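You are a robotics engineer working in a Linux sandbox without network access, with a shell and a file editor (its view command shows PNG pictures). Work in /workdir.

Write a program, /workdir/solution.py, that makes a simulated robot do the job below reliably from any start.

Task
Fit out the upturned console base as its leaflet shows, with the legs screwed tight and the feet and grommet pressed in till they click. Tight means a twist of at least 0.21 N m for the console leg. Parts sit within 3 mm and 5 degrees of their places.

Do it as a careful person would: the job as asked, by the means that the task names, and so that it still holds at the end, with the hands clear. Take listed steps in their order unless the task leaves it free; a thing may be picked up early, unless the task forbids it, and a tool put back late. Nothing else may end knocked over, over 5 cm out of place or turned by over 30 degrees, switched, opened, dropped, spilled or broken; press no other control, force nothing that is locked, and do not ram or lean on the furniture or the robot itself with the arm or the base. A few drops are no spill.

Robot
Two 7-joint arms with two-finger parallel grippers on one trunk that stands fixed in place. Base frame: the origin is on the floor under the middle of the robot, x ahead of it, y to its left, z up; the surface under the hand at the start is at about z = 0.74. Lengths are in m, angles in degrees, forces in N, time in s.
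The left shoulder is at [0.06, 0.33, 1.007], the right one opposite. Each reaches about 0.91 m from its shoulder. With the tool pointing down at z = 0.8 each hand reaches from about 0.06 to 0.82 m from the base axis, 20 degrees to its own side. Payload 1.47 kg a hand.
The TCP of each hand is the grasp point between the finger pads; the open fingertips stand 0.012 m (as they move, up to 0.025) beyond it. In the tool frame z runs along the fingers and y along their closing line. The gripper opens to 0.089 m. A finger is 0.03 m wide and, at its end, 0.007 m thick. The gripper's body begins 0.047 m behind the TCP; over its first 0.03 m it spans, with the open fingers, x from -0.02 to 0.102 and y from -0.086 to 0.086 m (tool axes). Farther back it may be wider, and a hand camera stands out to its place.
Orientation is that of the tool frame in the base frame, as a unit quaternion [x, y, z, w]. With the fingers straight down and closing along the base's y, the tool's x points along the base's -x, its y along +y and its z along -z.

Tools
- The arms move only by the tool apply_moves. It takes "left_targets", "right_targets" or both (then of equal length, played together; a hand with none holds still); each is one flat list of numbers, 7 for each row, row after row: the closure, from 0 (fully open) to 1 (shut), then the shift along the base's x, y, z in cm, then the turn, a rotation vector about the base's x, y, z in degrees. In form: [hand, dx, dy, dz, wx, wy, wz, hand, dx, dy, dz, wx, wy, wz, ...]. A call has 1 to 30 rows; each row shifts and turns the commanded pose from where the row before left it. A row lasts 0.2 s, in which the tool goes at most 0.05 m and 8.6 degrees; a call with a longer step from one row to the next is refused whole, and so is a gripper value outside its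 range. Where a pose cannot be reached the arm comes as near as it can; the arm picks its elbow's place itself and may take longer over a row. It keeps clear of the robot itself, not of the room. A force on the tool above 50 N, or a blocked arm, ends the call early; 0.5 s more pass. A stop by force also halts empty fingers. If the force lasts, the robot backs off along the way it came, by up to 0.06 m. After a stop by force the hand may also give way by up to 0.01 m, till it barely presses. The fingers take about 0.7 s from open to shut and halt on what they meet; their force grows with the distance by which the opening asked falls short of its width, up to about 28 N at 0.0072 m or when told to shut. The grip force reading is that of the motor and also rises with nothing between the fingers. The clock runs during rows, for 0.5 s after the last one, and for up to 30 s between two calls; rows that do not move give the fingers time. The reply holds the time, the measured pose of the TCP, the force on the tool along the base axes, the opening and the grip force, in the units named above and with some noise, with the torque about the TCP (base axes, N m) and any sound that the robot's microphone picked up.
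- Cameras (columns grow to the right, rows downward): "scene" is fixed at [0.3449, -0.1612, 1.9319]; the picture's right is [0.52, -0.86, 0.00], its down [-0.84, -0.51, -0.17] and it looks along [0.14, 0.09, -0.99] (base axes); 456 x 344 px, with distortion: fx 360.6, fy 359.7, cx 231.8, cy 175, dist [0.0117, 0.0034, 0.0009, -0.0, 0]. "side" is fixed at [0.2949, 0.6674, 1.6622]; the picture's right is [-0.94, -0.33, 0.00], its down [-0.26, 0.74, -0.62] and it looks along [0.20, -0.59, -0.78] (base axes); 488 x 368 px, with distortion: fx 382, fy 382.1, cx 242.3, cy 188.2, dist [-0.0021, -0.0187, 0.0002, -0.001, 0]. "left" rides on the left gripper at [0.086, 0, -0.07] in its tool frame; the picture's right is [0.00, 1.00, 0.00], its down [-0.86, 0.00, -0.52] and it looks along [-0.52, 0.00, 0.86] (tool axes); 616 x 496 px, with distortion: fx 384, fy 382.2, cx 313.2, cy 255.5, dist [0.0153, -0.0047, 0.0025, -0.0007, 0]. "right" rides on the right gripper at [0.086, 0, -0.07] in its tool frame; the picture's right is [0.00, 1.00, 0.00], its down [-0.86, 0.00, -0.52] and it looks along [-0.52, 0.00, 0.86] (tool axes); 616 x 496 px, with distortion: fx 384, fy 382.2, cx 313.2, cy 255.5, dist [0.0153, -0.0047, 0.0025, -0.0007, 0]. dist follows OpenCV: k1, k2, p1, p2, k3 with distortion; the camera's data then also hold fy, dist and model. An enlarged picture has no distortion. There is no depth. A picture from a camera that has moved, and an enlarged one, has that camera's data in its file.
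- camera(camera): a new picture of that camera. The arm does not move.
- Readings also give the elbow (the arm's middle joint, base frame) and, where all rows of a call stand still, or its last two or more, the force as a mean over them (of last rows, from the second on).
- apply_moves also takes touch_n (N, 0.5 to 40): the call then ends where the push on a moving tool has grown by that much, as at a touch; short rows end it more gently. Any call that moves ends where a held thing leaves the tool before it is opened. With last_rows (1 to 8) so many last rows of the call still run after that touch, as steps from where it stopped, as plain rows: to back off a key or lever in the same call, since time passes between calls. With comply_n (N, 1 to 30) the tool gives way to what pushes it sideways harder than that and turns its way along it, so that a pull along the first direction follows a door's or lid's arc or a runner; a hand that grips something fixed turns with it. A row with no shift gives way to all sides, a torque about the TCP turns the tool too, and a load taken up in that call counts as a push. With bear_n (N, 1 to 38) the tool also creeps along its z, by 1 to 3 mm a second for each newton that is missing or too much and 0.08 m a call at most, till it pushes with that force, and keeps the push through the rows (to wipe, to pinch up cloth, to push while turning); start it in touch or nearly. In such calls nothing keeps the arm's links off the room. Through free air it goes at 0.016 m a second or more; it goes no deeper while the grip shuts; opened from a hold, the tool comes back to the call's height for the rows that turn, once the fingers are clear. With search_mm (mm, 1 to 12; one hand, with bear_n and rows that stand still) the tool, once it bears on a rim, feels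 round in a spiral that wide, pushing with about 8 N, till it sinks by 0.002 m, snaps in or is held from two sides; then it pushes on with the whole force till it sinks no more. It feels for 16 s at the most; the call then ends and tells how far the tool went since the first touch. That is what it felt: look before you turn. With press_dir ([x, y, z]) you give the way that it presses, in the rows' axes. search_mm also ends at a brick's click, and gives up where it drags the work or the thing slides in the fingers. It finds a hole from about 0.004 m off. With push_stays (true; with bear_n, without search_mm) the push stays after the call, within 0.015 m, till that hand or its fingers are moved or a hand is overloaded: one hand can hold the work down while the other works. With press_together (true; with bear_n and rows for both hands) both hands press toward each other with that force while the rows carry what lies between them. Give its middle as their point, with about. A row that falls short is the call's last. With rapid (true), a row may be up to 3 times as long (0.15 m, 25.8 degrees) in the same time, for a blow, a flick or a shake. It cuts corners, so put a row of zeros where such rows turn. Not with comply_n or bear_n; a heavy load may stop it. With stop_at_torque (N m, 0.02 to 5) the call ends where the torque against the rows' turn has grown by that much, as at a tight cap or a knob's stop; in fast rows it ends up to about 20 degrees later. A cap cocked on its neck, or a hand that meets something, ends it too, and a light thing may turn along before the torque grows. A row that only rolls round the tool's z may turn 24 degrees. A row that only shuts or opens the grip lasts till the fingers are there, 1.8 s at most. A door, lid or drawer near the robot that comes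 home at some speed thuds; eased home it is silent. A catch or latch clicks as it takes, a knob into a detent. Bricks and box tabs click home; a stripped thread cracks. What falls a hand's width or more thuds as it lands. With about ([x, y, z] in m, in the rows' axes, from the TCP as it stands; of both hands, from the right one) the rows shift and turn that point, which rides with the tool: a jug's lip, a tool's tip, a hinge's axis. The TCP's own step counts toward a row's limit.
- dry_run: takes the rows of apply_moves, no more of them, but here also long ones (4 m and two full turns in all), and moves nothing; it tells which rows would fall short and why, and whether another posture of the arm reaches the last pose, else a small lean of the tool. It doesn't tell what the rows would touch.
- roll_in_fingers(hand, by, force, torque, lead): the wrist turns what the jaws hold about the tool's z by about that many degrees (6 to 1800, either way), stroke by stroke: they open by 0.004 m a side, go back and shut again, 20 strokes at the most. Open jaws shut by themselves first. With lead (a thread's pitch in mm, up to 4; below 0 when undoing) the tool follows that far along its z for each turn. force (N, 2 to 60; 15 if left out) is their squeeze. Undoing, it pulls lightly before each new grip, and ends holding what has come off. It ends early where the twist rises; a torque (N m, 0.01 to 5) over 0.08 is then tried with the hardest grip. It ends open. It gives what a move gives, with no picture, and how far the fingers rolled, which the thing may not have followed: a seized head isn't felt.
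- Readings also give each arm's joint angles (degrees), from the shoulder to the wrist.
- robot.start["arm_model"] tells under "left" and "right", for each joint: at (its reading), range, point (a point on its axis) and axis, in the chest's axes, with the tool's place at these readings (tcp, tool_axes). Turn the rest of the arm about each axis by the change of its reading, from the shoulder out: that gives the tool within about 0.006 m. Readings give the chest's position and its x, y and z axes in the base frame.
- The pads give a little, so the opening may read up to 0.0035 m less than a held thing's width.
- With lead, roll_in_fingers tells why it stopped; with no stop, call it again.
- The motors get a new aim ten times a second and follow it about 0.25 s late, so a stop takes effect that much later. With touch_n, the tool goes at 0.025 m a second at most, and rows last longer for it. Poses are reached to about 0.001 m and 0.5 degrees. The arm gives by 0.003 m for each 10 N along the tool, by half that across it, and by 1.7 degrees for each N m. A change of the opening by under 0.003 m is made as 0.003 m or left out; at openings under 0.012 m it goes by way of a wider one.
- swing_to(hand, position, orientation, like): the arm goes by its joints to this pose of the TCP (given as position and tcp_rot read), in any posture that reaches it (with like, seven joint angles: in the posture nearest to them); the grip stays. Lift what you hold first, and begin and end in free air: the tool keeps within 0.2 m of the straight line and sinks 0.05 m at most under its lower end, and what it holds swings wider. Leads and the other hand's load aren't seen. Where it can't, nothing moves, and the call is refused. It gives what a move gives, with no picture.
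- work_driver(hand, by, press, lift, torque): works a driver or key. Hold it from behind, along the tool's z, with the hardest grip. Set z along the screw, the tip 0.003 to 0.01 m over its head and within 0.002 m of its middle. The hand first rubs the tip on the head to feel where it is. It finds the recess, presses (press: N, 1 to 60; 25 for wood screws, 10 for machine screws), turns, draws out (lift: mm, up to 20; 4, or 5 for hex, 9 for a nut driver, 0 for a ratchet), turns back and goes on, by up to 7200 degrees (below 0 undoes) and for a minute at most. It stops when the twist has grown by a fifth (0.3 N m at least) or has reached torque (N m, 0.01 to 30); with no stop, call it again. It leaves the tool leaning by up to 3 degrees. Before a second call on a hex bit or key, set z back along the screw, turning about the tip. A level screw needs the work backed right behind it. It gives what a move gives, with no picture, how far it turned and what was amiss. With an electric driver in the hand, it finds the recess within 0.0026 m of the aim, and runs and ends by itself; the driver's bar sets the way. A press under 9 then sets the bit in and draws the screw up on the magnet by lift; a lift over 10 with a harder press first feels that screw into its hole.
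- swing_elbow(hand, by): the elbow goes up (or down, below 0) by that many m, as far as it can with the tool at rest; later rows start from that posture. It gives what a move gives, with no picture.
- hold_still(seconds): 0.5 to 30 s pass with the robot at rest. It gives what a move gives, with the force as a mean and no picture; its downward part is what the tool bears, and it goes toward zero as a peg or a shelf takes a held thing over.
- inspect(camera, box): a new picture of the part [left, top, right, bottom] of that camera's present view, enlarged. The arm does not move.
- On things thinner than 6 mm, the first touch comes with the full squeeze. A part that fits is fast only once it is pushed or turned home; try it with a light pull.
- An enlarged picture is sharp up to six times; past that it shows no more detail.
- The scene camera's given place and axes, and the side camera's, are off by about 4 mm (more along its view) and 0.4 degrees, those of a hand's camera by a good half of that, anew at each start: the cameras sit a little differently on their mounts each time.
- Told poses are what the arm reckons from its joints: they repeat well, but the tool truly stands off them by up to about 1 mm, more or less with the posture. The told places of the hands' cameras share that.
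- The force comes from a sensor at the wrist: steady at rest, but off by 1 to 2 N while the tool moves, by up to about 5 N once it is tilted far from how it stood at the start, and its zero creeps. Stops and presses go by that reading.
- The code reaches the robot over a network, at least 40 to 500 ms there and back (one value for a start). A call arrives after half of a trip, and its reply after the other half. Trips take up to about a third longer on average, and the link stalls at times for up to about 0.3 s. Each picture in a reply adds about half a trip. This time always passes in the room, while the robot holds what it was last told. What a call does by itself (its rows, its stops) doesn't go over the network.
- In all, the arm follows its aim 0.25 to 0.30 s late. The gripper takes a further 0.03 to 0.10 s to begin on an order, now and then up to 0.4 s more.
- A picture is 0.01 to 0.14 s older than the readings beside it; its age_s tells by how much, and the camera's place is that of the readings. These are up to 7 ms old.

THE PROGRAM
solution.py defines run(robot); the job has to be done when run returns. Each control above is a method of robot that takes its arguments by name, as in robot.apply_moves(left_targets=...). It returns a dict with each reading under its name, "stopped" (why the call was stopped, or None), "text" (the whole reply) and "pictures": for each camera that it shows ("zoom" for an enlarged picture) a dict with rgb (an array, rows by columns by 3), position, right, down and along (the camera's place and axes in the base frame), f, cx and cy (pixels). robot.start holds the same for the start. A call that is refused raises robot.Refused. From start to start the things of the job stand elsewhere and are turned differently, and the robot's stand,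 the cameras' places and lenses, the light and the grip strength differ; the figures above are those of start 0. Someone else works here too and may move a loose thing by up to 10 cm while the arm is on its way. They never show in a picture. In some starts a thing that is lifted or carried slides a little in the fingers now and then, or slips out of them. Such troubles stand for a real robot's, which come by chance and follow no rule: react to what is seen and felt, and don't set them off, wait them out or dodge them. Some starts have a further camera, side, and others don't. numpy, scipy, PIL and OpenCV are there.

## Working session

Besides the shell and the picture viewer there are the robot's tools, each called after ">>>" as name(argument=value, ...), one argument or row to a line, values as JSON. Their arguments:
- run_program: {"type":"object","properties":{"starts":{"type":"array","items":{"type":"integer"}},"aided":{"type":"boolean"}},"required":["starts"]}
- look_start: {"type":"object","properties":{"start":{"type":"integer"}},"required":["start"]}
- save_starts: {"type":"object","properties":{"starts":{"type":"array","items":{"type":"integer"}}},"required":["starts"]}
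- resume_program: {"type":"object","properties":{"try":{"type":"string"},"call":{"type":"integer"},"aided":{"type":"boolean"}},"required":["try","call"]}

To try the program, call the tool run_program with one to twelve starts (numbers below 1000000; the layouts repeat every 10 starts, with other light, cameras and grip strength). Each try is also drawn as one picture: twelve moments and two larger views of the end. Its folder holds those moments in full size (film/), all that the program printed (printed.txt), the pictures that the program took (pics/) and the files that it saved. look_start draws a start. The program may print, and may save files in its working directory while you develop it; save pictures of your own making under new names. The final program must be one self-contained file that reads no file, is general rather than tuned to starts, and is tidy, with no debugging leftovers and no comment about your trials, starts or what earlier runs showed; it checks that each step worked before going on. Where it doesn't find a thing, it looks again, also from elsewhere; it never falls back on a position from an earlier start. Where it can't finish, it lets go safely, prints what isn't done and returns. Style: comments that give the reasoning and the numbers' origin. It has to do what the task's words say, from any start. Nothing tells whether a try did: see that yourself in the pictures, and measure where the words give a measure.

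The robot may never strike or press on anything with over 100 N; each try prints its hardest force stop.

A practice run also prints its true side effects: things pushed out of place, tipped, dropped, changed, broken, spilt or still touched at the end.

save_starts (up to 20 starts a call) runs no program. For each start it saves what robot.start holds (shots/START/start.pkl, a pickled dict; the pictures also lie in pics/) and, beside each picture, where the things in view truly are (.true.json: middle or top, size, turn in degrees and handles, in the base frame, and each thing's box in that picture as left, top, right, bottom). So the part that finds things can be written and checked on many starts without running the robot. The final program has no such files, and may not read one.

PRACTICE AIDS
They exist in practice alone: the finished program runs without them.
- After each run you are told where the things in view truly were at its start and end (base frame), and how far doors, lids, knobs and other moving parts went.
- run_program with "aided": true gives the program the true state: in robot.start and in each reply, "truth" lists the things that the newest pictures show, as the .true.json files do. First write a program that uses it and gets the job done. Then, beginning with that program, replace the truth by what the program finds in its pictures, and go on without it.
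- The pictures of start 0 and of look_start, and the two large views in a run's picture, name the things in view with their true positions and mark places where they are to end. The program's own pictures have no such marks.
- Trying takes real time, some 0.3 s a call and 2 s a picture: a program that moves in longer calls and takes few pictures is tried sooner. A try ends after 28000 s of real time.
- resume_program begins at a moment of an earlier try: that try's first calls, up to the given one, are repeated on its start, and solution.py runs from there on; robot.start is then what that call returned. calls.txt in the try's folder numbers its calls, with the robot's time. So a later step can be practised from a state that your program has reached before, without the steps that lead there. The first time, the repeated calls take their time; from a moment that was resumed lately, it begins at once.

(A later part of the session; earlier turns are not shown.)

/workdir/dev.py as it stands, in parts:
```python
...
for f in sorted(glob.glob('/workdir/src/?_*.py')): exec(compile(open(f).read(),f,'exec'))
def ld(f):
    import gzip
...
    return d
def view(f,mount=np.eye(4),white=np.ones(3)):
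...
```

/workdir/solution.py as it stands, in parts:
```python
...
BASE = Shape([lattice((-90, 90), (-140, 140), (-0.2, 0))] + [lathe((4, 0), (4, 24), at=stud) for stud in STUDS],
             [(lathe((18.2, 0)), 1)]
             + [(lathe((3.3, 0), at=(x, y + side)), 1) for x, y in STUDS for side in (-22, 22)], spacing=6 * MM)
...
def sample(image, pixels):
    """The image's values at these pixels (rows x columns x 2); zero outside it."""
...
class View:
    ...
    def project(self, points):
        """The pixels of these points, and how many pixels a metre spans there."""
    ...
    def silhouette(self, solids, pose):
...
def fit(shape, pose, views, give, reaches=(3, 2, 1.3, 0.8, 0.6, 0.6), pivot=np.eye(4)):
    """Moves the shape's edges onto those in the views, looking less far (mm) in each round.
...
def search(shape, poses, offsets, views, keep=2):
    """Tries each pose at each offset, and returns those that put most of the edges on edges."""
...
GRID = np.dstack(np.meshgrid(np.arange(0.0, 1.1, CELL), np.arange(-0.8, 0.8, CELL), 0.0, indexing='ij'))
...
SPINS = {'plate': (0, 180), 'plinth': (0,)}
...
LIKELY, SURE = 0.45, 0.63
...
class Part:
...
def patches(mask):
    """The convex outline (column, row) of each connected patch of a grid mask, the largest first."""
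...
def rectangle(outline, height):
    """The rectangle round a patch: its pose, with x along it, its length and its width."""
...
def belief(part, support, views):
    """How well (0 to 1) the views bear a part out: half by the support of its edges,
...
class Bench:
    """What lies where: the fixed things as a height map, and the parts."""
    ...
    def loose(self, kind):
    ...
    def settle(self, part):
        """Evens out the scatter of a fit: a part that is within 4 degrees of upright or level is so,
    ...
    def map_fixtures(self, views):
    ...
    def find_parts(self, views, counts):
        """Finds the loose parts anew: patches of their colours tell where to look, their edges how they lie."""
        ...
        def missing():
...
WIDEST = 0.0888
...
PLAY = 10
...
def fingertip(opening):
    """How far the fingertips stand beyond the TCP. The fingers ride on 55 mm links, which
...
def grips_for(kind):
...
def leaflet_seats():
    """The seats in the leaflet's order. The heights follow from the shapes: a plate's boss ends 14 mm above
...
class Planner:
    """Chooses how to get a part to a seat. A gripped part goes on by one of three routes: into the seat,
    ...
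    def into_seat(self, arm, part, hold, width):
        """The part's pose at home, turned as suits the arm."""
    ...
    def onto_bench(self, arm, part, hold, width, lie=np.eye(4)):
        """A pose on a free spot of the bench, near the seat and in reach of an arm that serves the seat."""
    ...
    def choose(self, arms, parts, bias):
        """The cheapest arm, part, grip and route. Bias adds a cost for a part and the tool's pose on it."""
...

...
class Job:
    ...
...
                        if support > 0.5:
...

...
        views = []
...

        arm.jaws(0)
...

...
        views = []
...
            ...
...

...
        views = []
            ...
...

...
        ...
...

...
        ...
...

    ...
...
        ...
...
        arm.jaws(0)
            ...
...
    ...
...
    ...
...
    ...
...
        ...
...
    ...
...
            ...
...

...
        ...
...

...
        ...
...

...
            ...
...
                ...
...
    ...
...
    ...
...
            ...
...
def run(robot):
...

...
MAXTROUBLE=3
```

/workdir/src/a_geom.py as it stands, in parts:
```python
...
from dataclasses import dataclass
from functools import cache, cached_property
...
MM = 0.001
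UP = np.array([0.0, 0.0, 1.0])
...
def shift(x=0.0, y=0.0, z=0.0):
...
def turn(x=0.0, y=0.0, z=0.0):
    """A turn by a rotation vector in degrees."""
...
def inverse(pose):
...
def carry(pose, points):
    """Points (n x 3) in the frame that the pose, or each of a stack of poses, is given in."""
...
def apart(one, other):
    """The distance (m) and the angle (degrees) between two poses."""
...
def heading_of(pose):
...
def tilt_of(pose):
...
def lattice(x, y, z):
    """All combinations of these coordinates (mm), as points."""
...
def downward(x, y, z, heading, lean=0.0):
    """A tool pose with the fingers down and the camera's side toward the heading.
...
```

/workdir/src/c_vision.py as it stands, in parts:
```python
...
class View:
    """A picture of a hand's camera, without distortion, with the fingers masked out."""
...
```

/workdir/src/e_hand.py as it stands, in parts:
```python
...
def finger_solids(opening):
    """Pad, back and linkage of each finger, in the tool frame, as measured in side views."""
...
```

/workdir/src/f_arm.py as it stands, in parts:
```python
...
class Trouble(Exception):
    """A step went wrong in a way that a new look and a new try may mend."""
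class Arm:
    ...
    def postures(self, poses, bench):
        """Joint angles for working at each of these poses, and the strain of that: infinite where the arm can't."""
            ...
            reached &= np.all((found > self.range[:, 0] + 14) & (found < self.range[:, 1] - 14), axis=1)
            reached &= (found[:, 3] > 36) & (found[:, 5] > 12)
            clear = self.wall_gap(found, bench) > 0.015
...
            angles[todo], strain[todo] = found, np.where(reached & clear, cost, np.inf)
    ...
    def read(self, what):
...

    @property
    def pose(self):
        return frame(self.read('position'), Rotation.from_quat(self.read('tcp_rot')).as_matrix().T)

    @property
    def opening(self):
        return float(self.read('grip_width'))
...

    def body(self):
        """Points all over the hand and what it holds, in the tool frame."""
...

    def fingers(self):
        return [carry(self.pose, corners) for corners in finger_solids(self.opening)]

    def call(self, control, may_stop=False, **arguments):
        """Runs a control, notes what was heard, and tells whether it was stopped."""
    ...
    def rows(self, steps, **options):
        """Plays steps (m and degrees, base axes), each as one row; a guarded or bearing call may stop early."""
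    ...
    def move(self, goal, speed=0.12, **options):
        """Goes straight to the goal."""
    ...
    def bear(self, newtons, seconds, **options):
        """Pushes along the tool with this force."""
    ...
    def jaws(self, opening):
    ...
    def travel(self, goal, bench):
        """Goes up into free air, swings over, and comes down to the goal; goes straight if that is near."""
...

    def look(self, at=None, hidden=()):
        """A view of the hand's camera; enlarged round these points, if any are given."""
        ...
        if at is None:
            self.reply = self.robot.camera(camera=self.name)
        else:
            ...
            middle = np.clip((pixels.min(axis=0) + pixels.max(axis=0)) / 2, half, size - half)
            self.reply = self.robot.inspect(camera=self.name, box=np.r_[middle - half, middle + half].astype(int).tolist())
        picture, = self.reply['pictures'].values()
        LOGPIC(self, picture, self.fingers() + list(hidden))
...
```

```bash
cd /workdir; python - <<'E'
def sub(f,a,b):
    s=open(f).read(); assert s.count(a)==1,(f,a,s.count(a)); open(f,'w').write(s.replace(a,b))
f='src/f_arm.py'
sub(f,"(found[:, 3] > 44)","(found[:, 3] > 36)")
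sub(f,"cost = np.abs(found[:, 4]) / 90 + np.abs(found[:, 6]) / 180 + 20 / found[:, 5] + 60 / found[:, 3]",
      "cost = np.abs(found[:, [4, 6]]) @ [1 / 90, 1 / 180] + 1 / np.maximum(found[:, [3, 5]], 1) @ [60, 20]")
sub(f,'''    def body(self):''','''    @property
    def held(self):
        """The pose of the part in the fingers."""
        return self.pose @ inverse(self.hold)

    def body(self):''')
E
cat > src/h_job.py <<'E'
# ---------------------------------------------------------------- the job

# The task gives the bench's height; the jig holds the base's face 30 mm above it.
BASE_HEIGHT = 0.74 + 0.030
# Legs are tight at 0.21 N m. This leaves room for the wrist sensor's error.
TIGHT = 0.3
# How far back along the tool the hand stands to look at a part before it closes in.
NEAR, FAR = 0.045, 0.09


class Job:
    def __init__(self, robot):
        self.robot, self.setbacks = robot, (Trouble, robot.Refused)
        self.arms = Arm(robot, 'left'), Arm(robot, 'right')
        self.bench, self.seats = Bench(shift(z=BASE_HEIGHT)), leaflet_seats()
        self.counts = Counter(seat.kind for seat in self.seats)
        # Where the tool has gone for a part for the present seat; a new try prefers another grip.
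        self.tried = []

    # ------------------------------------------------------------ looking

    def prepare(self):
        for arm in self.arms:
            # The hands move apart before they turn, since their cameras stand out by 0.11 m.
            arm.move(shift(*arm.parked[:3, 3] - arm.pose[:3, 3] + [0.02, -0.05 * arm.side, 0.02]) @ arm.pose)
            arm.travel(arm.parked, self.bench)
        base = self.find_base(self.arms[0])
        for arm in self.arms:
            self.calibrate(arm, base)
        self.bench = Bench(shift(*(self.arms[1].base - self.arms[0].base)[:3, 3] / 2) @ self.arms[0].base)
        self.survey(fixtures=True)

    def find_base(self, arm):
        """The base is a bright rectangle of 280 by 180 mm with studs and holes in the right places."""
        for x, y in ((0.55, 0.05), (0.55, -0.12), (0.55, 0.3), (0.42, 0.05), (0.42, -0.12)):
            arm.travel(downward(x, y, 1.08, 0, 12), self.bench)
            view = arm.look()
            plan = sample(cv2.medianBlur(view.rgb.min(axis=2), 5) * view.clear, view.project(GRID + BASE_HEIGHT * UP)[0])
            for share in (0.8, 0.7, 0.6, 0.9, 0.5):
                bright = ndimage.binary_opening(plan > share * np.percentile(plan[plan > 0], 97), iterations=3)
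                for outline in patches(bright)[:3]:
                    pose, length, width = rectangle(outline, BASE_HEIGHT)
                    if abs(length - 0.28) < 0.02 and abs(width - 0.18) < 0.02:
                        pose = pose @ turn(z=-90 * np.sign(pose[1, 0]))
                        pose, support = fit(BASE, pose, [view], (10, 10, 5, 1, 1, 3), reaches=(6, 4, 3, 2, 1.3, 0.8))
                        LOG('base', DESC(pose), round(support, 2), share)
                        if support > 0.5:
                            return shift(*pose[:2, 3], BASE_HEIGHT) @ turn(z=heading_of(pose))
        raise Trouble('the console base is not to be seen')

    def calibrate(self, arm, base):
        """Finds the camera's seat, its colour cast and the base, all as this arm reckons them."""
        self.make_room(arm)
        arm.jaws(WIDEST)
        arm.mount, arm.white = np.eye(4), np.ones(3)
        x, y = base[:2, 3]
        # The last pose is over bare board between the near studs.
        poses = [downward(x - 0.02, y + 0.04 * arm.side, BASE_HEIGHT + height, heading * arm.side)
                 for heading, height in ((-165, 0.16), (-80, 0.19), (80, 0.16), (0, 0.21))] + [base @ downward(-0.055, 0, 0.1, 0)]
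        views = []
        for pose, strain in zip(poses, arm.postures(poses, self.bench)[1]):
            if strain < np.inf or pose is poses[-1]:
                arm.travel(pose, self.bench)
                views.append(arm.look())

        arm.jaws(0)
        contact = base @ downward(-0.055, 0, fingertip(0), 0)
        arm.move(shift(z=0.012) @ contact)
        touched = arm.move(shift(z=-0.012) @ contact, speed=0.008, touch_n=3)
        height = arm.pose[2, 3] - contact[2, 3]
        arm.move(poses[-1])
        arm.jaws(WIDEST)
        arm.mount, arm.base, count, misfit = calibrate(views, shift(z=height) @ base)
        LOG('calibrated', arm.name, DESC(arm.base), 'mount', DESC(arm.mount), count, round(misfit, 2), touched)
        if not touched or count < 3 or misfit > 1:
            raise Trouble(f'the {arm.name} arm cannot make out where the base is')
        white = np.mean([np.median(view.rgb[view.silhouette(BASE.solids, arm.base) * view.clear > 0], axis=0) for view in views], axis=0)
        arm.white = white / white.mean()
        arm.travel(arm.parked, self.bench)

    def survey(self, fixtures=False):
        """Each hand looks over its half of the bench, and from further places if parts are missing."""
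        views = []
        for spots in ([(0.46, 0.12, 0), (0.55, 0.12, 12), (0.66, 0.12, 25), (0.66, 0.34, 25), (0.55, 0.34, 12), (0.46, 0.34, 0)],
                      [(0.36, 0.28, 0), (0.36, 0.06, 0), (0.52, 0.02, 10), (0.68, 0.02, 30), (0.72, 0.24, 32), (0.52, 0.23, 10)]):
            for arm in self.arms:
                self.make_room(arm)
                arm.jaws(WIDEST)
                for x, y, lean in spots:
                    pose = downward(x, self.bench.base[1, 3] + arm.side * y, 1.05, 0, lean)
                    if arm.postures(pose, self.bench)[1][0] < np.inf:
                        arm.travel(pose, self.bench)
                        views.append(arm.look())
            if fixtures:
                self.bench.map_fixtures(views)
            self.bench.find_parts(views, self.counts)
            if len(self.bench.parts) == sum(self.counts.values()):
                return

    def study(self, arm, part, tool):
        """Looks closely at a part on the way in to this pose, and corrects where it lies."""
        views = []
        for back in (FAR, NEAR):
            arm.travel(tool @ shift(z=-back), self.bench)
            views.append(arm.look(carry(part.pose, part.shape.corners)))
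            starts = [part.pose] + search(part.shape, [part.pose], lattice(*[range(-6, 7, 2)] * 3), views)
            pose, support = max((fit(part.shape, start, views, (5, 5, 5, 3, 3, 5)) for start in starts), key=lambda found: found[1])
            trust = belief(Part(part.kind, pose), support, views)
            LOG('  study', DESC(pose), f'support {support:.2f} belief {trust:.2f}', ERR(arm, part.kind, pose))
            if trust < LIKELY or apart(part.pose, pose)[0] > 0.012:
                raise Trouble(f'the {part.kind} is no longer where it was')
            part.pose = pose
        self.bench.settle(part)

    def check_hold(self, arm):
        """Looks how the part sits in the fingers. It can only have slid along the pads, or turned about their line."""
        shape, held, pads = arm.part.shape, arm.held, arm.hold @ shift(z=fingertip(arm.opening) - 5 * MM)
        views = [arm.look(carry(held, shape.corners))]
        pose, support = fit(shape, held, views, (1, 0.05, 0.5, 0.05, 0.05, 2), reaches=(1.3, 0.8, 0.6, 0.6), pivot=pads)
        turned = [held @ pads @ turn(y=angle) @ inverse(pads) for angle in range(-30, 31, 5)]
        slides = lattice(np.arange(-15, 16, 1.5), [0], np.arange(-9, 16, 1.5)) @ arm.pose[:3, :3].T
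        LOG('  hold', OFF(held @ pads, pose @ pads), f'support {support:.2f}', ERR(arm, arm.part.kind, pose))
        slid, better = max((fit(shape, start, views, (5, 0.05, 5, 0.05, 5, 2), reaches=(1.3, 0.8, 0.6, 0.6), pivot=pads)
                            for start in [pose] + search(shape, turned, slides, views, keep=3)), key=lambda found: found[1])
        # A free fit always gains a little by following glints and shadows.
        if better > support + 0.06:
            LOG('  SLID', OFF(held @ pads, slid @ pads), f'support {better:.2f}', ERR(arm, arm.part.kind, slid))
            pose, support = slid, better
        if support < 0.35:
            raise Trouble(f'the {arm.part.kind} does not show in the {arm.name} hand as it should')
        arm.hold = inverse(pose) @ arm.pose

    def check_seat(self, arm, part, home):
        """Looks whether the part sits within the 3 mm and 5 degrees that the task allows."""
        views = [arm.look(carry(home, part.shape.corners))]
        pose, support = fit(part.shape, home, views, (3, 3, 1, 0.5, 0.5, 2), reaches=(2, 1.3, 0.8, 0.6, 0.6))
        LOG('  seat', OFF(home, pose), f'support {support:.2f}', ERR(arm, part.kind, pose))
        distance, angle = apart(home, pose)
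        if support < 0.35 or distance > 3 * MM or (angle if part.kind in SPINS else tilt_of(pose)) > 5:
            raise Trouble(f'the {part.kind} does not sit in its place')

    # ------------------------------------------------------------ handling

    def make_room(self, arm):
        for other in self.arms:
            if other is not arm and apart(other.pose, other.parked)[0] > 0.01:
                other.travel(other.parked, self.bench)

    def close_on(self, arm, part, grip):
        """Goes in along the fingers, feeling for anything in the way, and grips."""
        goal = part.pose @ grip.tool
        arm.jaws(grip.opening * MM)
        arm.travel(goal @ shift(z=-NEAR), self.bench)
        arm.move(goal, speed=0.025, touch_n=4)
        if apart(arm.pose, goal)[0] > 3 * MM:
            raise Trouble(f'the fingers met something on their way to the {part.kind}')
        arm.jaws(0)
        LOG('  grip', round(arm.opening / MM, 1), OFF(goal, arm.pose), arm.read('force'))
        # The pads give by up to 3.5 mm.
        if not -4.5 < arm.opening / MM - grip.width < 2:
            arm.jaws(grip.opening * MM)
            raise Trouble(f'the fingers did not close squarely on the {part.kind}')
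        # The pads have drawn the part to their middle.
        arm.part, arm.hold = part, grip.tool @ shift(*(inverse(goal) @ arm.pose)[:3, 3] * [1, 0, 1])

    def let_go(self, arm):
        part, arm.part = arm.part, None
        arm.jaws(arm.opening + (PLAY + 2) * MM)
        arm.move(arm.pose @ shift(z=-NEAR), speed=0.06)

    def pick_up(self, seat):
        """Takes the handiest part for this seat. Returns the arm, the grip's width and the route on."""
        def bias(part, tool):
            # What has fallen on the base is in the way. Outer parts are in one arm's reach only, so they go first.
            on_base = np.all(np.abs((inverse(self.bench.base) @ part.pose)[:2, 3]) < (0.1, 0.15))
            return -20 * on_base - 2 * abs(part.pose[1, 3]) + 2 * sum(np.abs(tool - pose).max() < 0.3 and apart(tool, pose)[0] < 0.02 for pose in earlier)

        earlier = list(self.tried)
        arm, part, grip, _ = Planner(self.bench, self.arms, seat).choose(self.arms, self.bench.loose(seat.kind), bias)
        self.tried.append(part.pose @ grip.tool)
        self.make_room(arm)
        arm.jaws(grip.opening * MM)
        self.study(arm, part, self.tried[-1])
        here = arm.pose
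        _, _, grip, route = Planner(self.bench, self.arms, seat).choose(
            [arm], [part], lambda part, tool: bias(part, tool) + np.linalg.norm(tool - here))
        self.close_on(arm, part, grip)
        self.bench.parts.remove(part)
        # Straight up, out of any hole or stand and off any stud or leg.
        arm.move(shift(z=0.055 if part.kind == 'plinth' else 0.03) @ arm.pose, speed=0.05)
        self.check_hold(arm)
        return arm, grip.width, route

    def hand_over(self, giver, pose, taker, grip):
        part = giver.part
        self.bring(giver, pose)
        part.pose = giver.held
        taker.jaws(grip.opening * MM)
        taker.travel(part.pose @ grip.tool @ shift(z=-FAR), self.bench)
        self.close_on(taker, part, grip)
        self.let_go(giver)
        giver.move(giver.pose @ shift(z=NEAR - FAR))
        self.make_room(taker)
        self.check_hold(taker)

    def bring(self, arm, pose):
        """Carries the part to this pose, and makes up for any slide on the way."""
        arm.travel(pose @ arm.hold, self.bench)
        self.check_hold(arm)
        arm.move(pose @ arm.hold)

    def set_down(self, arm, pose):
        part = arm.part
        self.bring(arm, shift(z=0.02) @ pose)
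        arm.move(shift(z=-3 * MM) @ pose @ arm.hold, speed=0.01, touch_n=3)
        LOG('  set down', OFF(pose, arm.held), arm.reply['stopped'] is not None)
        if apart(arm.held, pose)[0] > 6 * MM:
            raise Trouble(f'something is in the way of the {part.kind} on the bench')
        self.let_go(arm)
        part.pose = pose
        self.bench.parts.append(part)

    # ------------------------------------------------------------ fitting

    def insert(self, arm, seat, home):
        """Lowers the part into its seat. If it catches, a light push takes it over the chamfers,
        a spiral finds the hole, and a slight turn finds the holes for a plate's pins."""
        def caught():
            LOG('  insert', OFF(home, arm.held), arm.read('force'), arm.sounds)
            return arm.held[2, 3] - home[2, 3] > seat.rest + 2.5 * MM

        for _ in range(3):
            self.bring(arm, shift(z=seat.entry + 0.015) @ home)
            arm.move(shift(z=seat.rest - MM) @ home @ arm.hold, speed=0.012, touch_n=3)
            if caught():
                arm.bear(5, 1 + (arm.held[2, 3] - home[2, 3]) / 0.012)
            if caught() and arm.held[2, 3] - home[2, 3] > seat.entry - 5 * MM:
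                arm.bear(8, 1, search_mm=3)
            for angle in (4, -8, 4) if seat.kind == 'plate' else ():
                if caught():
                    arm.rows([[0, 0, 0, 0, 0, angle / 10]] * 10, bear_n=5)
            if not caught():
                return
            arm.move(shift(z=home[2, 3] + seat.entry + 0.015 - arm.held[2, 3]) @ arm.pose, speed=0.04)
        raise Trouble(f'the {seat.kind} does not go into its seat')

    def press(self, arm, seat, home):
        """Presses ever harder till the click: first in the grip, then, as that may slide, with the fingertips."""
        def clicks_by(newtons):
            lowest = arm.pose[2, 3] - 5 * MM
            for force in newtons:
                if 'snap' not in arm.sounds and arm.pose[2, 3] > lowest:
                    arm.bear(force, 2)
                    LOG('  press', force, round((arm.pose[2, 3] - lowest) / MM - 5, 1), arm.read('force'), arm.sounds)
            return 'snap' in arm.sounds

        if arm.part:
            seat.fast = clicks_by((14, 22, 30, 38))
            self.let_go(arm)
        if not seat.fast:
            # Half open, the tips span the grommet's hole.
            opening = 0.026 if seat.kind == 'grommet' else 0
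            top = downward(*home[:2, 3], home[2, 3] + 11 * MM + fingertip(opening), heading_of(arm.pose))
            arm.jaws(opening)
            arm.move(shift(z=0.015) @ top)
            arm.move(shift(z=-2 * MM) @ top, speed=0.012, touch_n=3)
            seat.fast = clicks_by((20, 38))
            arm.move(shift(z=NEAR) @ top)
            arm.jaws(0.06)
        if not seat.fast:
            raise Trouble(f'the {seat.kind} did not click')

    def screw(self, arm, seat, home):
        """Grips the leg anew, square on its stud, and rolls it down its four turns of 1.25 mm till it is tight."""
        arm.part = None
        arm.jaws(0.042)
        arm.move(downward(*home[:2, 3], home[2, 3] + seat.rest + 8 * MM + fingertip(0.032), heading_of(arm.pose)), speed=0.025, touch_n=4)
        arm.call(self.robot.roll_in_fingers, True, hand=arm.name, by=1800, force=20, torque=TIGHT, lead=1.25)
        arm.closure = 1 - arm.opening / WIDEST
        seat.fast = 'torque asked' in (arm.reply['stopped'] or '')
        LOG('  screw', arm.reply['fingers rolled'], arm.reply['strokes'], arm.reply['stopped'], arm.sounds)
        arm.move(shift(z=NEAR) @ arm.pose)
        if not seat.fast:
            raise Trouble('the leg is not tight yet')

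    def fill(self, seat):
        """Gets a part into the seat and makes it fast. Returns False if the part only got a stage nearer."""
        def sits(part):
            x, y, z = (inverse(self.bench.base @ seat.place) @ part.pose)[:3, 3]
            return np.hypot(x, y) < 4 * MM and z < seat.rest + 4 * MM and tilt_of(part.pose) < 10

        planner = Planner(self.bench, self.arms, seat)
        part = next(filter(sits, self.bench.loose(seat.kind)), None)
        if part:
            grip = grips_for(seat.kind)[0]
            arm, home = next(((arm, home) for arm in self.arms
                              if (home := planner.into_seat(arm, part, grip.tool, grip.width)) is not None), (None, None))
            if arm is None:
                raise Trouble('the seat is out of reach')
            self.make_room(arm)
            arm.travel(home @ grip.tool @ shift(z=-NEAR), self.bench)
            arm.sounds = ''
        else:
            arm, width, route = self.pick_up(seat)
            part, planner = arm.part, route.__self__
            if route == planner.into_other_hand and (meeting := route(arm, part, arm.hold, width)):
                self.hand_over(arm, *meeting)
                arm, width, route = meeting[1], meeting[2].width, planner.into_seat
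            home = route(arm, part, arm.hold, width) if route == planner.into_seat else None
            if home is None:
                spot = planner.onto_bench(arm, part, arm.hold, width)
                if spot is None:
                    raise Trouble(f'the {seat.kind} cannot be stood up in this grip')
                self.set_down(arm, spot)
                return False
            arm.sounds = ''
            self.insert(arm, seat, home)

        if seat.kind in SPINS:
            if arm.part:
                self.let_go(arm)
        elif not seat.fast:
            (self.screw if seat.kind == 'leg' else self.press)(arm, seat, home)
        self.check_seat(arm, part, home)
        part.pose, part.fitted = self.bench.base @ seat.place, True
        if part not in self.bench.parts:
            self.bench.parts.append(part)
        return True

    # ------------------------------------------------------------ the whole

    def free_hands(self, seat):
        """Backs off, lays down what is held, and parks both arms. A step that fails doesn't hold up the next."""
        for arm in sorted(self.arms, key=lambda arm: arm.part is not None):
            if arm.part is None and apart(arm.pose, arm.parked)[0] < 0.01:
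                continue
            with suppress(*self.setbacks):
                arm.move(shift(z=NEAR) @ arm.pose if arm.part else arm.pose @ shift(z=-NEAR), speed=0.025, touch_n=15)
            # Upright if that can be done, else as it lay.
            for lie in (np.eye(4), shift(*-arm.part.pose[:3, 3]) @ arm.part.pose) if arm.part else ():
                with suppress(*self.setbacks):
                    if arm.part and (spot := Planner(self.bench, self.arms, seat).onto_bench(
                            arm, arm.part, arm.hold, round(arm.opening / MM), lie)) is not None:
                        self.set_down(arm, spot)
            with suppress(*self.setbacks):
                if arm.part:
                    arm.move(shift(z=self.bench.level - arm.pose[2, 3]) @ arm.pose, speed=0.02, touch_n=4)
                    self.let_go(arm)
            with suppress(*self.setbacks):
                arm.travel(arm.parked, self.bench)

    def work(self):
        """Does the seats in order, with a new survey after each setback. Returns those that are left."""
        todo, prepared, surveyed, tries = list(self.seats), False, True, 0
        while todo and tries < 10:
            tries += 1
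            try:
                if not prepared:
                    self.prepare()
                elif not surveyed:
                    self.survey()
                prepared = surveyed = True
                if self.fill(todo[0]):
                    LOG('DONE', todo[0])
                    todo, tries, self.tried = todo[1:], 0, []
            except self.setbacks as setback:
                print(f'{todo[0]}: {setback}')
                LOGTROUBLE(self, setback)
                self.free_hands(todo[0])
                surveyed = False
        self.free_hands(self.seats[0])
        return todo


def run(robot):
    left = Job(robot).work()
    print('Not done: ' + ', '.join(map(str, left)) if left else 'The console base is fitted out.')
E
sed -i 's/^from dataclasses import dataclass/from collections import Counter\nfrom contextlib import suppress\nfrom dataclasses import dataclass/' src/a_geom.py
cat > hooks.py <<'E'


# ---- development hooks
import pickle as _pickle, traceback as _tb
np.set_printoptions(precision=1, suppress=True, linewidth=200)
_S = dict(calls=0, pics=0, t=0.0, troubles=0)
_KIND = {'cable grommet': 'grommet', 'leg plate': 'plate', 'console leg': 'leg', 'plinth board': 'plinth', 'glide foot': 'foot'}
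_log = open('log.txt', 'w', buffering=1)
_calls = open('mycalls.txt', 'w', buffering=1)
def DESC(T): return f'{T[:3,3]*1000} h{heading_of(T):.1f} t{tilt_of(T):.1f}'
def OFF(A, B):
    d = inverse(A) @ B
    return f'{d[:3,3]*1000}{Rotation.from_matrix(d[:3,:3]).as_rotvec(degrees=True)}'
def GRIP(g, p):
    T = p.pose @ g.tool
    return f'w{g.width}/{g.opening} bite{g.bite} pitch{g.pitch} lean{180-tilt_of(T):.0f} slope{np.degrees(np.arcsin(T[2,1])):.0f} h{heading_of(T):.0f}'
def ERR(arm, kind, pose):
    T = [t for t in (arm.reply.get('truth') or []) if _KIND.get(t['name']) == kind]
    if not T: return ''
    c = (pose @ shift(y=0.026 * (kind == 'plinth')))[:3, 3]
    t = min(T, key=lambda t: np.linalg.norm(c - t['centre']))
    return f"err {(c - t['centre']) * 1000} dt {tilt_of(pose) - t['tilt']:.0f}"
def LOG(*a): print(f"{_S['t']:.0f}s c{_S['calls']} p{_S['pics']}", *a, file=_log)
def LOGCALL(arm, control, args):
    _S['calls'] += 1; r = arm.reply; _S['t'] = r['t']
    extra = [l for l in r['text'].split('\n') if not l.startswith(('t:', 'left', 'right', 'chest'))]
    a = {k: (len(v) // 7 if 'targets' in k else v) for k, v in args.items() if k not in ('position', 'orientation', 'like', 'hand')}
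    print(_S['calls'], r['t'], arm.name, a or 'swing', DESC(arm.pose), 'w', round(arm.opening * 1000, 1), 'F', arm.read('force'), arm.read('joint angles').round(), extra or '', file=_calls)
    if any(l.startswith('heard') and 'snap' not in l for l in extra): LOG('  HEARD', extra)
    elif r['stopped'] and not any(w in r['stopped'] for w in ('as much as was asked', 'torque asked', 'sank and bears')): LOG('  STOPPED', r['stopped'])
def LOGPIC(arm, picture, fingers):
    _S['calls'] += 1; _S['pics'] += 1; _S['t'] = arm.reply['t']
    d = dict(picture, fingers=fingers, mount=arm.mount, white=arm.white, tool=arm.pose, width=arm.opening, hand=arm.name, truth=arm.reply.get('truth'),
             hold=arm.hold if arm.part else None, kind=arm.part and arm.part.kind, base=arm.base, call=_S['calls'])
    d['rgb'] = cv2.imencode('.png', d['rgb'])[1]
    _pickle.dump(d, open(f"p{_S['pics']:03d}.pkl", 'wb'))
def STATE(job):
    B = job.bench
    return dict(fixed=B.fixed, base=B.base, bare=B.bare, open=B.open, wall=B.wall, parts=[(p.kind, p.pose, p.fitted) for p in B.parts],
                arms=[(a.mount, a.white, a.base, a.closure) for a in job.arms], fast=[s.fast for s in job.seats], call=_S['calls'], pics=_S['pics'])
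def LOGTROUBLE(job, setback):
    _S['troubles'] += 1
    LOG('TROUBLE', setback, '<', ' '.join(f.name for f in _tb.extract_tb(setback.__traceback__)))
    import gzip; _pickle.dump(STATE(job), gzip.open(f"state{_S['calls']}.gz", 'wb'))
    if _S['troubles'] >= MAXTROUBLE: raise SystemError('too many troubles')
E
cat > build.py <<'E'
import glob,sys,re
src=''.join(open(f).read() for f in sorted(glob.glob('/workdir/src/?_*.py')))
if sys.argv[1]=='final':
    src=''.join(l for l in src.splitlines(True) if not re.search(r'\bLOG\w*\(',l))
else:
    src+=open('/workdir/hooks.py').read()+f'MAXTROUBLE={sys.argv[1]}\n'+''.join(open(f).read() for f in sys.argv[2:])
compile(src,'s','exec');open('/workdir/solution.py','w').write(src);print(len(src.splitlines()),'lines')
E
python - <<'E'
s=open('/workdir/dev.py').read()
s=s.replace("def ld(f): return pickle.load(open(f,'rb'))","""def ld(f):
    import gzip
    d=pickle.load((gzip.open if f.endswith('gz') else open)(f,'rb'))
    if 'rgb' in d and d['rgb'].ndim<3: d['rgb']=cv2.imdecode(d['rgb'],1)
    return d""")
open('/workdir/dev.py','w').write(s)
from dev import *
p=ld('runs/007_start5/gheld.pkl');print(type(p['truth']),p['truth'][0])
E
python build.py 3; df -h /workdir | tail -1; du -sh runs
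```

```text
<class 'list'> {'name': 'leg plate', 'centre': [0.418, -0.073, 0.751], 'size': [0.062, 0.038, 0.021], 'yaw': 98.0, 'tilt': 0, 'foot_top_z': [0.74, 0.761]}
1451 lines
/dev/vda        252G  2.2G   79G   3% /
732M	runs
```

```bash
cd /workdir; cat >> hooks.py <<'E'
import faulthandler as _fh
_fh.dump_traceback_later(6000, exit=True, file=_log)
E
cat > t7.py <<'E'
import dev
from dev import *
class A:
    def __init__(s,f): s.f=f
    def travel(s,*a): pass
    def look(s): return view(s.f)
class J: bench=None
dev.LOG=lambda *a: log.append(a)
for R in sorted(glob.glob('runs/006*')):
    for f in ('sv_left2','sv_right2'):
        log=[]
        try: Job.find_base(J,A(f'{R}/{f}.pkl'));print(R,f,log)
        except Trouble as e: print(R,f,e,log[:3],ld(f'{R}/{f}.pkl')['tool'][:3,3])
E
python t7.py; python build.py 3
```

```text
runs/006_start20 sv_left2 the console base is not to be seen [] [0.55 0.32 1.05]
runs/006_start20 sv_right2 the console base is not to be seen [] [ 0.55 -0.36  1.05]
runs/006_start21 sv_left2 the console base is not to be seen [] [0.55 0.22 1.05]
runs/006_start21 sv_right2 the console base is not to be seen [] [ 0.55 -0.46  1.05]
runs/006_start22 sv_left2 the console base is not to be seen [] [0.55 0.22 1.05]
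runs/006_start22 sv_right2 the console base is not to be seen [] [ 0.55 -0.46  1.05]
runs/006_start23 sv_left2 the console base is not to be seen [] [0.55 0.32 1.05]
runs/006_start23 sv_right2 the console base is not to be seen [] [ 0.55 -0.36  1.05]
runs/006_start25 sv_left2 the console base is not to be seen [] [0.55 0.32 1.05]
runs/006_start25 sv_right2 the console base is not to be seen [] [ 0.55 -0.36  1.05]
runs/006_start27 sv_left2 the console base is not to be seen [] [0.55 0.32 1.05]
runs/006_start27 sv_right2 the console base is not to be seen [] [ 0.55 -0.36  1.05]
runs/006_start29 sv_left2 the console base is not to be seen [] [0.55 0.32 1.05]
runs/006_start29 sv_right2 the console base is not to be seen [] [ 0.55 -0.36  1.05]
runs/006_start4 sv_left2 the console base is not to be seen [] [0.55 0.32 1.05]
runs/006_start4 sv_right2 the console base is not to be seen [] [ 0.55 -0.36  1.05]
runs/006_start6 sv_left2 the console base is not to be seen [] [0.55 0.37 1.05]
runs/006_start6 sv_right2 the console base is not to be seen [] [ 0.55 -0.31  1.05]
runs/006_start8 sv_left2 the console base is not to be seen [] [0.55 0.32 1.05]
runs/006_start8 sv_right2 the console base is not to be seen [] [ 0.55 -0.36  1.05]
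1453 lines
```

```bash
cd /workdir; sed -i "s/('sv_left2','sv_right2')/('sv_left3','sv_right3')/" t7.py; python t7.py | cut -c1-170
```

```text
runs/006_start20 sv_left3 [('base', '[588.8  -21.24 764.6 ] head 0.0 tilt 0.4', np.float64(0.85), 0.8)]
runs/006_start20 sv_right3 [('base', '[587.31 -19.91 771.49] head -0.4 tilt 0.1', np.float64(0.84), 0.8)]
runs/006_start21 sv_left3 [('base', '[ 582.8  -120.83  767.43] head 0.3 tilt 0.2', np.float64(0.84), 0.8)]
runs/006_start21 sv_right3 [('base', '[ 584.99 -120.27  767.87] head 0.1 tilt 0.2', np.float64(0.86), 0.8)]
runs/006_start22 sv_left3 [('base', '[ 586.14 -121.25  771.7 ] head -0.0 tilt 0.2', np.float64(0.85), 0.8)]
runs/006_start22 sv_right3 [('base', '[ 585.58 -120.04  770.13] head 0.2 tilt 0.4', np.float64(0.85), 0.8)]
runs/006_start23 sv_left3 [('base', '[586.   -20.61 762.87] head -0.1 tilt 0.2', np.float64(0.8), 0.8)]
runs/006_start23 sv_right3 [('base', '[586.82 -20.34 771.91] head 0.1 tilt 0.3', np.float64(0.84), 0.8)]
runs/006_start25 sv_left3 [('base', '[584.25 -17.96 769.66] head 0.1 tilt 0.3', np.float64(0.81), 0.8)]
runs/006_start25 sv_right3 [('base', '[587.72 -19.89 773.37] head -0.1 tilt 0.2', np.float64(0.84), 0.8)]
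runs/006_start27 sv_left3 [('base', '[587.64 -16.18 771.35] head 0.2 tilt 0.1', np.float64(0.83), 0.8)]
runs/006_start27 sv_right3 [('base', '[585.09 -20.21 769.44] head -0.1 tilt 0.1', np.float64(0.84), 0.8)]
runs/006_start29 sv_left3 [('base', '[582.78 -18.27 765.44] head -0.0 tilt 0.2', np.float64(0.81), 0.8)]
runs/006_start29 sv_right3 [('base', '[584.16 -21.69 767.78] head -0.2 tilt 0.1', np.float64(0.83), 0.8)]
runs/006_start4 sv_left3 [('base', '[586.69 -21.13 770.54] head 0.1 tilt 0.2', np.float64(0.8), 0.8)]
runs/006_start4 sv_right3 [('base', '[583.94 -19.   767.57] head -0.1 tilt 0.2', np.float64(0.85), 0.8)]
runs/006_start6 sv_left3 [('base', '[586.65  31.22 764.75] head 0.1 tilt 0.1', np.float64(0.83), 0.8)]
runs/006_start6 sv_right3 [('base', '[588.37  30.74 777.66] head -0.1 tilt 0.2', np.float64(0.81), 0.8)]
runs/006_start8 sv_left3 [('base', '[585.27 -20.01 768.21] head -0.2 tilt 0.2', np.float64(0.82), 0.8)]
runs/006_start8 sv_right3 [('base', '[586.43 -19.08 769.56] head 0.1 tilt 0.0', np.float64(0.83), 0.8)]
```

>>> run_program(
  starts=[30,31,35],
  aided=true,
)

```text
start 30: the program crashed; ended at 17 s after 9 calls; force stops 0; side effects: none; picture: runs/012_start30/film.png
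truly, at the start (base frame, m): leg plate middle [0.319, 0.116, 0.751], turned -22.0 degrees; leg plate middle [0.434, -0.078, 0.751], turned -14.0 degrees; leg plate middle [0.742, 0.159, 0.751], turned 166.0 degrees; leg plate middle [0.51, -0.35, 0.755], turned -90.0 degrees; plinth board middle [0.62, 0.416, 0.775], turned 180.0 degrees; plinth board middle [0.62, -0.456, 0.775], turned 0.0 degrees; console leg middle [0.429, -0.002, 0.756], turned -127.0 degrees; glide foot middle [0.764, 0.285, 0.751], turned -63.0 degrees; console leg middle [0.38, -0.454, 0.756], turned 41.0 degrees; glide foot middle [0.414, -0.197, 0.751], turned -173.0 degrees; console leg middle [0.721, 0.056, 0.756], turned -125.0 degrees; glide foot middle [0.325, 0.042, 0.751], turned 126.0 degrees; console leg middle [0.811, -0.274, 0.756], turned -156.0 degrees; glide foot middle [0.324, -0.21, 0.751], turned -179.0 degrees; cable grommet middle [0.743, -0.361, 0.751], turned -119.0 degrees; console base middle [0.585, -0.02, 0.773], turned -90.0 degrees
truly, at the end (base frame, m): leg plate middle [0.319, 0.116, 0.751], turned -22.0 degrees; leg plate middle [0.434, -0.078, 0.751], turned -14.0 degrees; leg plate middle [0.742, 0.159, 0.751], turned 166.0 degrees; leg plate middle [0.51, -0.35, 0.755], turned -90.0 degrees; plinth board middle [0.62, 0.416, 0.775], turned 180.0 degrees; plinth board middle [0.62, -0.456, 0.775], turned 0.0 degrees; console leg middle [0.429, -0.002, 0.756], turned -127.0 degrees; glide foot middle [0.764, 0.285, 0.751], turned -63.0 degrees; console leg middle [0.38, -0.454, 0.756], turned 41.0 degrees; glide foot middle [0.414, -0.197, 0.751], turned -173.0 degrees; console leg middle [0.721, 0.056, 0.756], turned -125.0 degrees; glide foot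 middle [0.325, 0.042, 0.751], turned 126.0 degrees; console leg middle [0.811, -0.274, 0.756], turned -156.0 degrees; glide foot middle [0.324, -0.21, 0.751], turned -179.0 degrees; cable grommet middle [0.743, -0.361, 0.751], turned -119.0 degrees; console base middle [0.585, -0.02, 0.773], turned -90.0 degrees
Traceback (most recent call last):
  File "solution.py", line 1404, in run
    left = Job(robot).work()
  File "solution.py", line 1387, in work
    self.prepare()
    ~~~~~~~~~~~~^^
  File "solution.py", line 1055, in prepare
    base = self.find_base(self.arms[0])
  File "solution.py", line 1065, in find_base
    view = arm.look()
  File "solution.py", line 888, in look
    LOGPIC(self, picture, self.fingers() + list(hidden))
                          ~~~~~~~~~~~~^^
  File "solution.py", line 793, in fingers
    return [carry(self.pose, corners) for corners in finger_solids(self.opening)]
                                                                   ^^^^^^^^^^^^
  File "solution.py", line 780, in opening
    return float(self.read('grip_width'))
                 ~~~~~~~~~^^^^^^^^^^^^^^
  File "solution.py", line 772, in read
    return np.array(self.reply[f'{self.name}_{what}'])
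                    ~~~~~~~~~~^^^^^^^^^^^^^^^^^^^^^^^
KeyError: 'left_grip_width'

start 31: the program crashed; ended at 20 s after 9 calls; force stops 0; side effects: none; picture: runs/012_start31/film.png
truly, at the start (base frame, m): leg plate middle [0.348, 0.201, 0.751], turned 55.0 degrees; leg plate middle [0.762, -0.243, 0.751], turned 132.0 degrees; leg plate middle [0.408, -0.114, 0.751], turned 36.0 degrees; leg plate middle [0.877, -0.39, 0.751], turned 136.0 degrees; plinth board middle [0.62, 0.316, 0.775], turned 180.0 degrees; plinth board middle [0.62, -0.556, 0.775], turned 0.0 degrees; console leg middle [0.613, 0.249, 0.768], turned -172.0 degrees; glide foot middle [0.391, 0.086, 0.751], turned 155.0 degrees; console leg middle [0.768, -0.14, 0.756], turned 117.0 degrees; glide foot middle [0.38, -0.247, 0.751], turned -48.0 degrees; console leg middle [0.44, 0.009, 0.756], turned -82.0 degrees; glide foot middle [0.735, 0.096, 0.751], turned -85.0 degrees; console leg middle [0.611, -0.408, 0.768], turned -26.0 degrees; glide foot middle [0.452, -0.398, 0.751], turned -142.0 degrees; cable grommet middle [0.745, -0.38, 0.754], turned -90.0 degrees; console base middle [0.585, -0.12, 0.773], turned -90.0 degrees
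truly, at the end (base frame, m): leg plate middle [0.348, 0.201, 0.751], turned 55.0 degrees; leg plate middle [0.762, -0.243, 0.751], turned 132.0 degrees; leg plate middle [0.408, -0.114, 0.751], turned 36.0 degrees; leg plate middle [0.877, -0.39, 0.751], turned 136.0 degrees; plinth board middle [0.62, 0.316, 0.775], turned 180.0 degrees; plinth board middle [0.62, -0.556, 0.775], turned 0.0 degrees; console leg middle [0.613, 0.249, 0.768], turned -172.0 degrees; glide foot middle [0.391, 0.086, 0.751], turned 155.0 degrees; console leg middle [0.768, -0.14, 0.756], turned 117.0 degrees; glide foot middle [0.38, -0.247, 0.751], turned -48.0 degrees; console leg middle [0.44, 0.009, 0.756], turned -82.0 degrees; glide foot middle [0.735, 0.096, 0.751], turned -85.0 degrees; console leg middle [0.611, -0.408, 0.768], turned -26.0 degrees; glide foot middle [0.452, -0.398, 0.751], turned -142.0 degrees; cable grommet middle [0.745, -0.38, 0.754], turned -90.0 degrees; console base middle [0.585, -0.12, 0.773], turned -90.0 degrees
Traceback (most recent call last):
  File "solution.py", line 1404, in run
    left = Job(robot).work()
  File "solution.py", line 1387, in work
    self.prepare()
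    ~~~~~~~~~~~~^^
  File "solution.py", line 1055, in prepare
    base = self.find_base(self.arms[0])
  File "solution.py", line 1065, in find_base
    view = arm.look()
  File "solution.py", line 888, in look
    LOGPIC(self, picture, self.fingers() + list(hidden))
                          ~~~~~~~~~~~~^^
  File "solution.py", line 793, in fingers
    return [carry(self.pose, corners) for corners in finger_solids(self.opening)]
                                                                   ^^^^^^^^^^^^
  File "solution.py", line 780, in opening
    return float(self.read('grip_width'))
                 ~~~~~~~~~^^^^^^^^^^^^^^
  File "solution.py", line 772, in read
    return np.array(self.reply[f'{self.name}_{what}'])
                    ~~~~~~~~~~^^^^^^^^^^^^^^^^^^^^^^^
KeyError: 'left_grip_width'

start 35: the program crashed; ended at 19 s after 9 calls; force stops 0; side effects: none; picture: runs/012_start35/film.png
truly, at the start (base frame, m): leg plate middle [0.418, -0.073, 0.751], turned 98.0 degrees; leg plate middle [0.324, -0.187, 0.751], turned 146.0 degrees; leg plate middle [0.346, 0.216, 0.751], turned 98.0 degrees; leg plate middle [0.456, -0.214, 0.751], turned 94.0 degrees; plinth board middle [0.62, 0.416, 0.775], turned 180.0 degrees; plinth board middle [0.62, -0.456, 0.775], turned 0.0 degrees; console leg middle [0.763, 0.255, 0.756], turned -110.0 degrees; glide foot middle [0.587, 0.21, 0.753], turned -90.0 degrees; console leg middle [0.567, -0.313, 0.768], turned -156.0 degrees; glide foot middle [0.397, 0.014, 0.751], turned -70.0 degrees; console leg middle [0.781, 0.144, 0.756], turned 90.0 degrees; glide foot middle [0.417, 0.267, 0.751], turned -66.0 degrees; console leg middle [0.833, -0.299, 0.756], turned 138.0 degrees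; glide foot middle [0.814, -0.409, 0.751], turned -154.0 degrees; cable grommet middle [0.731, -0.15, 0.751], turned -66.0 degrees; console base middle [0.585, -0.02, 0.773], turned -90.0 degrees
truly, at the end (base frame, m): leg plate middle [0.418, -0.073, 0.751], turned 98.0 degrees; leg plate middle [0.324, -0.187, 0.751], turned 146.0 degrees; leg plate middle [0.346, 0.216, 0.751], turned 98.0 degrees; leg plate middle [0.456, -0.214, 0.751], turned 94.0 degrees; plinth board middle [0.62, 0.416, 0.775], turned 180.0 degrees; plinth board middle [0.62, -0.456, 0.775], turned 0.0 degrees; console leg middle [0.763, 0.255, 0.756], turned -110.0 degrees; glide foot middle [0.587, 0.21, 0.753], turned -90.0 degrees; console leg middle [0.567, -0.313, 0.768], turned -156.0 degrees; glide foot middle [0.397, 0.014, 0.751], turned -70.0 degrees; console leg middle [0.781, 0.144, 0.756], turned 90.0 degrees; glide foot middle [0.417, 0.267, 0.751], turned -66.0 degrees; console leg middle [0.833, -0.299, 0.756], turned 138.0 degrees; glide foot middle [0.814, -0.409, 0.751], turned -154.0 degrees; cable grommet middle [0.731, -0.15, 0.751], turned -66.0 degrees; console base middle [0.585, -0.02, 0.773], turned -90.0 degrees
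Traceback (most recent call last):
  File "solution.py", line 1404, in run
    left = Job(robot).work()
  File "solution.py", line 1387, in work
    self.prepare()
    ~~~~~~~~~~~~^^
  File "solution.py", line 1055, in prepare
    base = self.find_base(self.arms[0])
  File "solution.py", line 1065, in find_base
    view = arm.look()
  File "solution.py", line 888, in look
    LOGPIC(self, picture, self.fingers() + list(hidden))
                          ~~~~~~~~~~~~^^
  File "solution.py", line 793, in fingers
    return [carry(self.pose, corners) for corners in finger_solids(self.opening)]
                                                                   ^^^^^^^^^^^^
  File "solution.py", line 780, in opening
    return float(self.read('grip_width'))
                 ~~~~~~~~~^^^^^^^^^^^^^^
  File "solution.py", line 772, in read
    return np.array(self.reply[f'{self.name}_{what}'])
                    ~~~~~~~~~~^^^^^^^^^^^^^^^^^^^^^^^
KeyError: 'left_grip_width'
```

```bash
cd /workdir; cat > ed.py <<'E'
def sub(f,a,b):
    f=f if '.' in f else __import__('glob').glob(f'/workdir/src/{f}_*.py')[0]
    s=open(f).read(); assert s.count(a)==1,(f,a,s.count(a)); open(f,'w').write(s.replace(a,b))
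def between(f,a,b,new):
    f=f if '.' in f else __import__('glob').glob(f'/workdir/src/{f}_*.py')[0]
    s=open(f).read(); assert s.count(a)==1,(f,a,s.count(a)); i=s.index(a); j=s.index(b,i) if b else len(s); open(f,'w').write(s[:i]+new+s[j:])
E
python - <<'E'
from ed import *
sub('f',"self.reply = self.robot.camera(","reply = self.robot.camera(")
sub('f',"self.reply = self.robot.inspect(","reply = self.robot.inspect(")
sub('f',"def look(self, at=None, hidden=()):","def look(self, at=None):")
between('f',"        picture, = self.reply",None,'''        picture, = reply['pictures'].values()
        fingers = [carry(self.pose, corners) for corners in finger_solids(self.opening)]
        LOGPIC(self, picture, fingers, reply)
        return View(picture, fingers, self.mount, self.white)


''')
between('f',"    def fingers(self):","    def call(","")
sub('hooks.py',"def LOGPIC(arm, picture, fingers):","def LOGPIC(arm, picture, fingers, reply):\n    _S['truth'] = reply.get('truth')")
sub('hooks.py',"truth=arm.reply.get('truth')","truth=_S['truth']")
sub('hooks.py',"(arm.reply.get('truth') or [])","(_S.get('truth') or [])")
E
python build.py 3; cut -c1-200 runs/012_start30/mycalls.txt
```

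```text
1452 lines
1 2.4 left {'left_targets': 9} [ 419.8  280.1 1069.8] h-180.0 t179.9 w 89.0 F [0.  0.  0.1] [   4.  -22.    3.  122.    1.   80. -173.] 
2 6.6 left swing [ 399.9  329.9 1050.1] h0.1 t180.0 w 89.0 F [-0.2 -0.1  0. ] [ -0. -27.   0. 129.   0.  78.   0.] 
3 7.3 left {'left_targets': 1} [ 399.9  329.9 1050.2] h0.0 t180.0 w 89.0 F [-0.3  0.   0.1] [ -0. -27.   0. 129.   0.  78.  -0.] 
4 8.3 right {'right_targets': 2} [ 419.6 -279.8 1070. ] h180.0 t180.0 w 89.0 F [ 0.1 -0.2  0.2] [  43.  -26.  -28.  122.  -12.   82. -161.] 
5 12.2 right swing [ 400.  -329.8 1050. ] h-0.1 t179.9 w 89.0 F [ 0.1 -0.1  0. ] [  2. -27.  -1. 129.  -0.  78.   1.] 
6 13.0 right {'right_targets': 1} [ 400.1 -329.6 1049.9] h-0.0 t179.9 w 89.0 F [ 0.1 -0.1  0. ] [  2. -27.  -1. 129.  -0.  78.   1.] 
7 15.3 left swing [ 550.2   51.  1079.8] h-0.0 t168.1 w 89.0 F [-0.3 -0.2 -0.1] [26.  8.  7. 91. -8. 71. 35.] 
8 16.9 left {'left_targets': 1} [ 549.9   49.4 1080. ] h-0.0 t168.1 w 89.0 F [-0.3 -0.1  0. ] [26.  9.  7. 91. -8. 71. 35.] 
```

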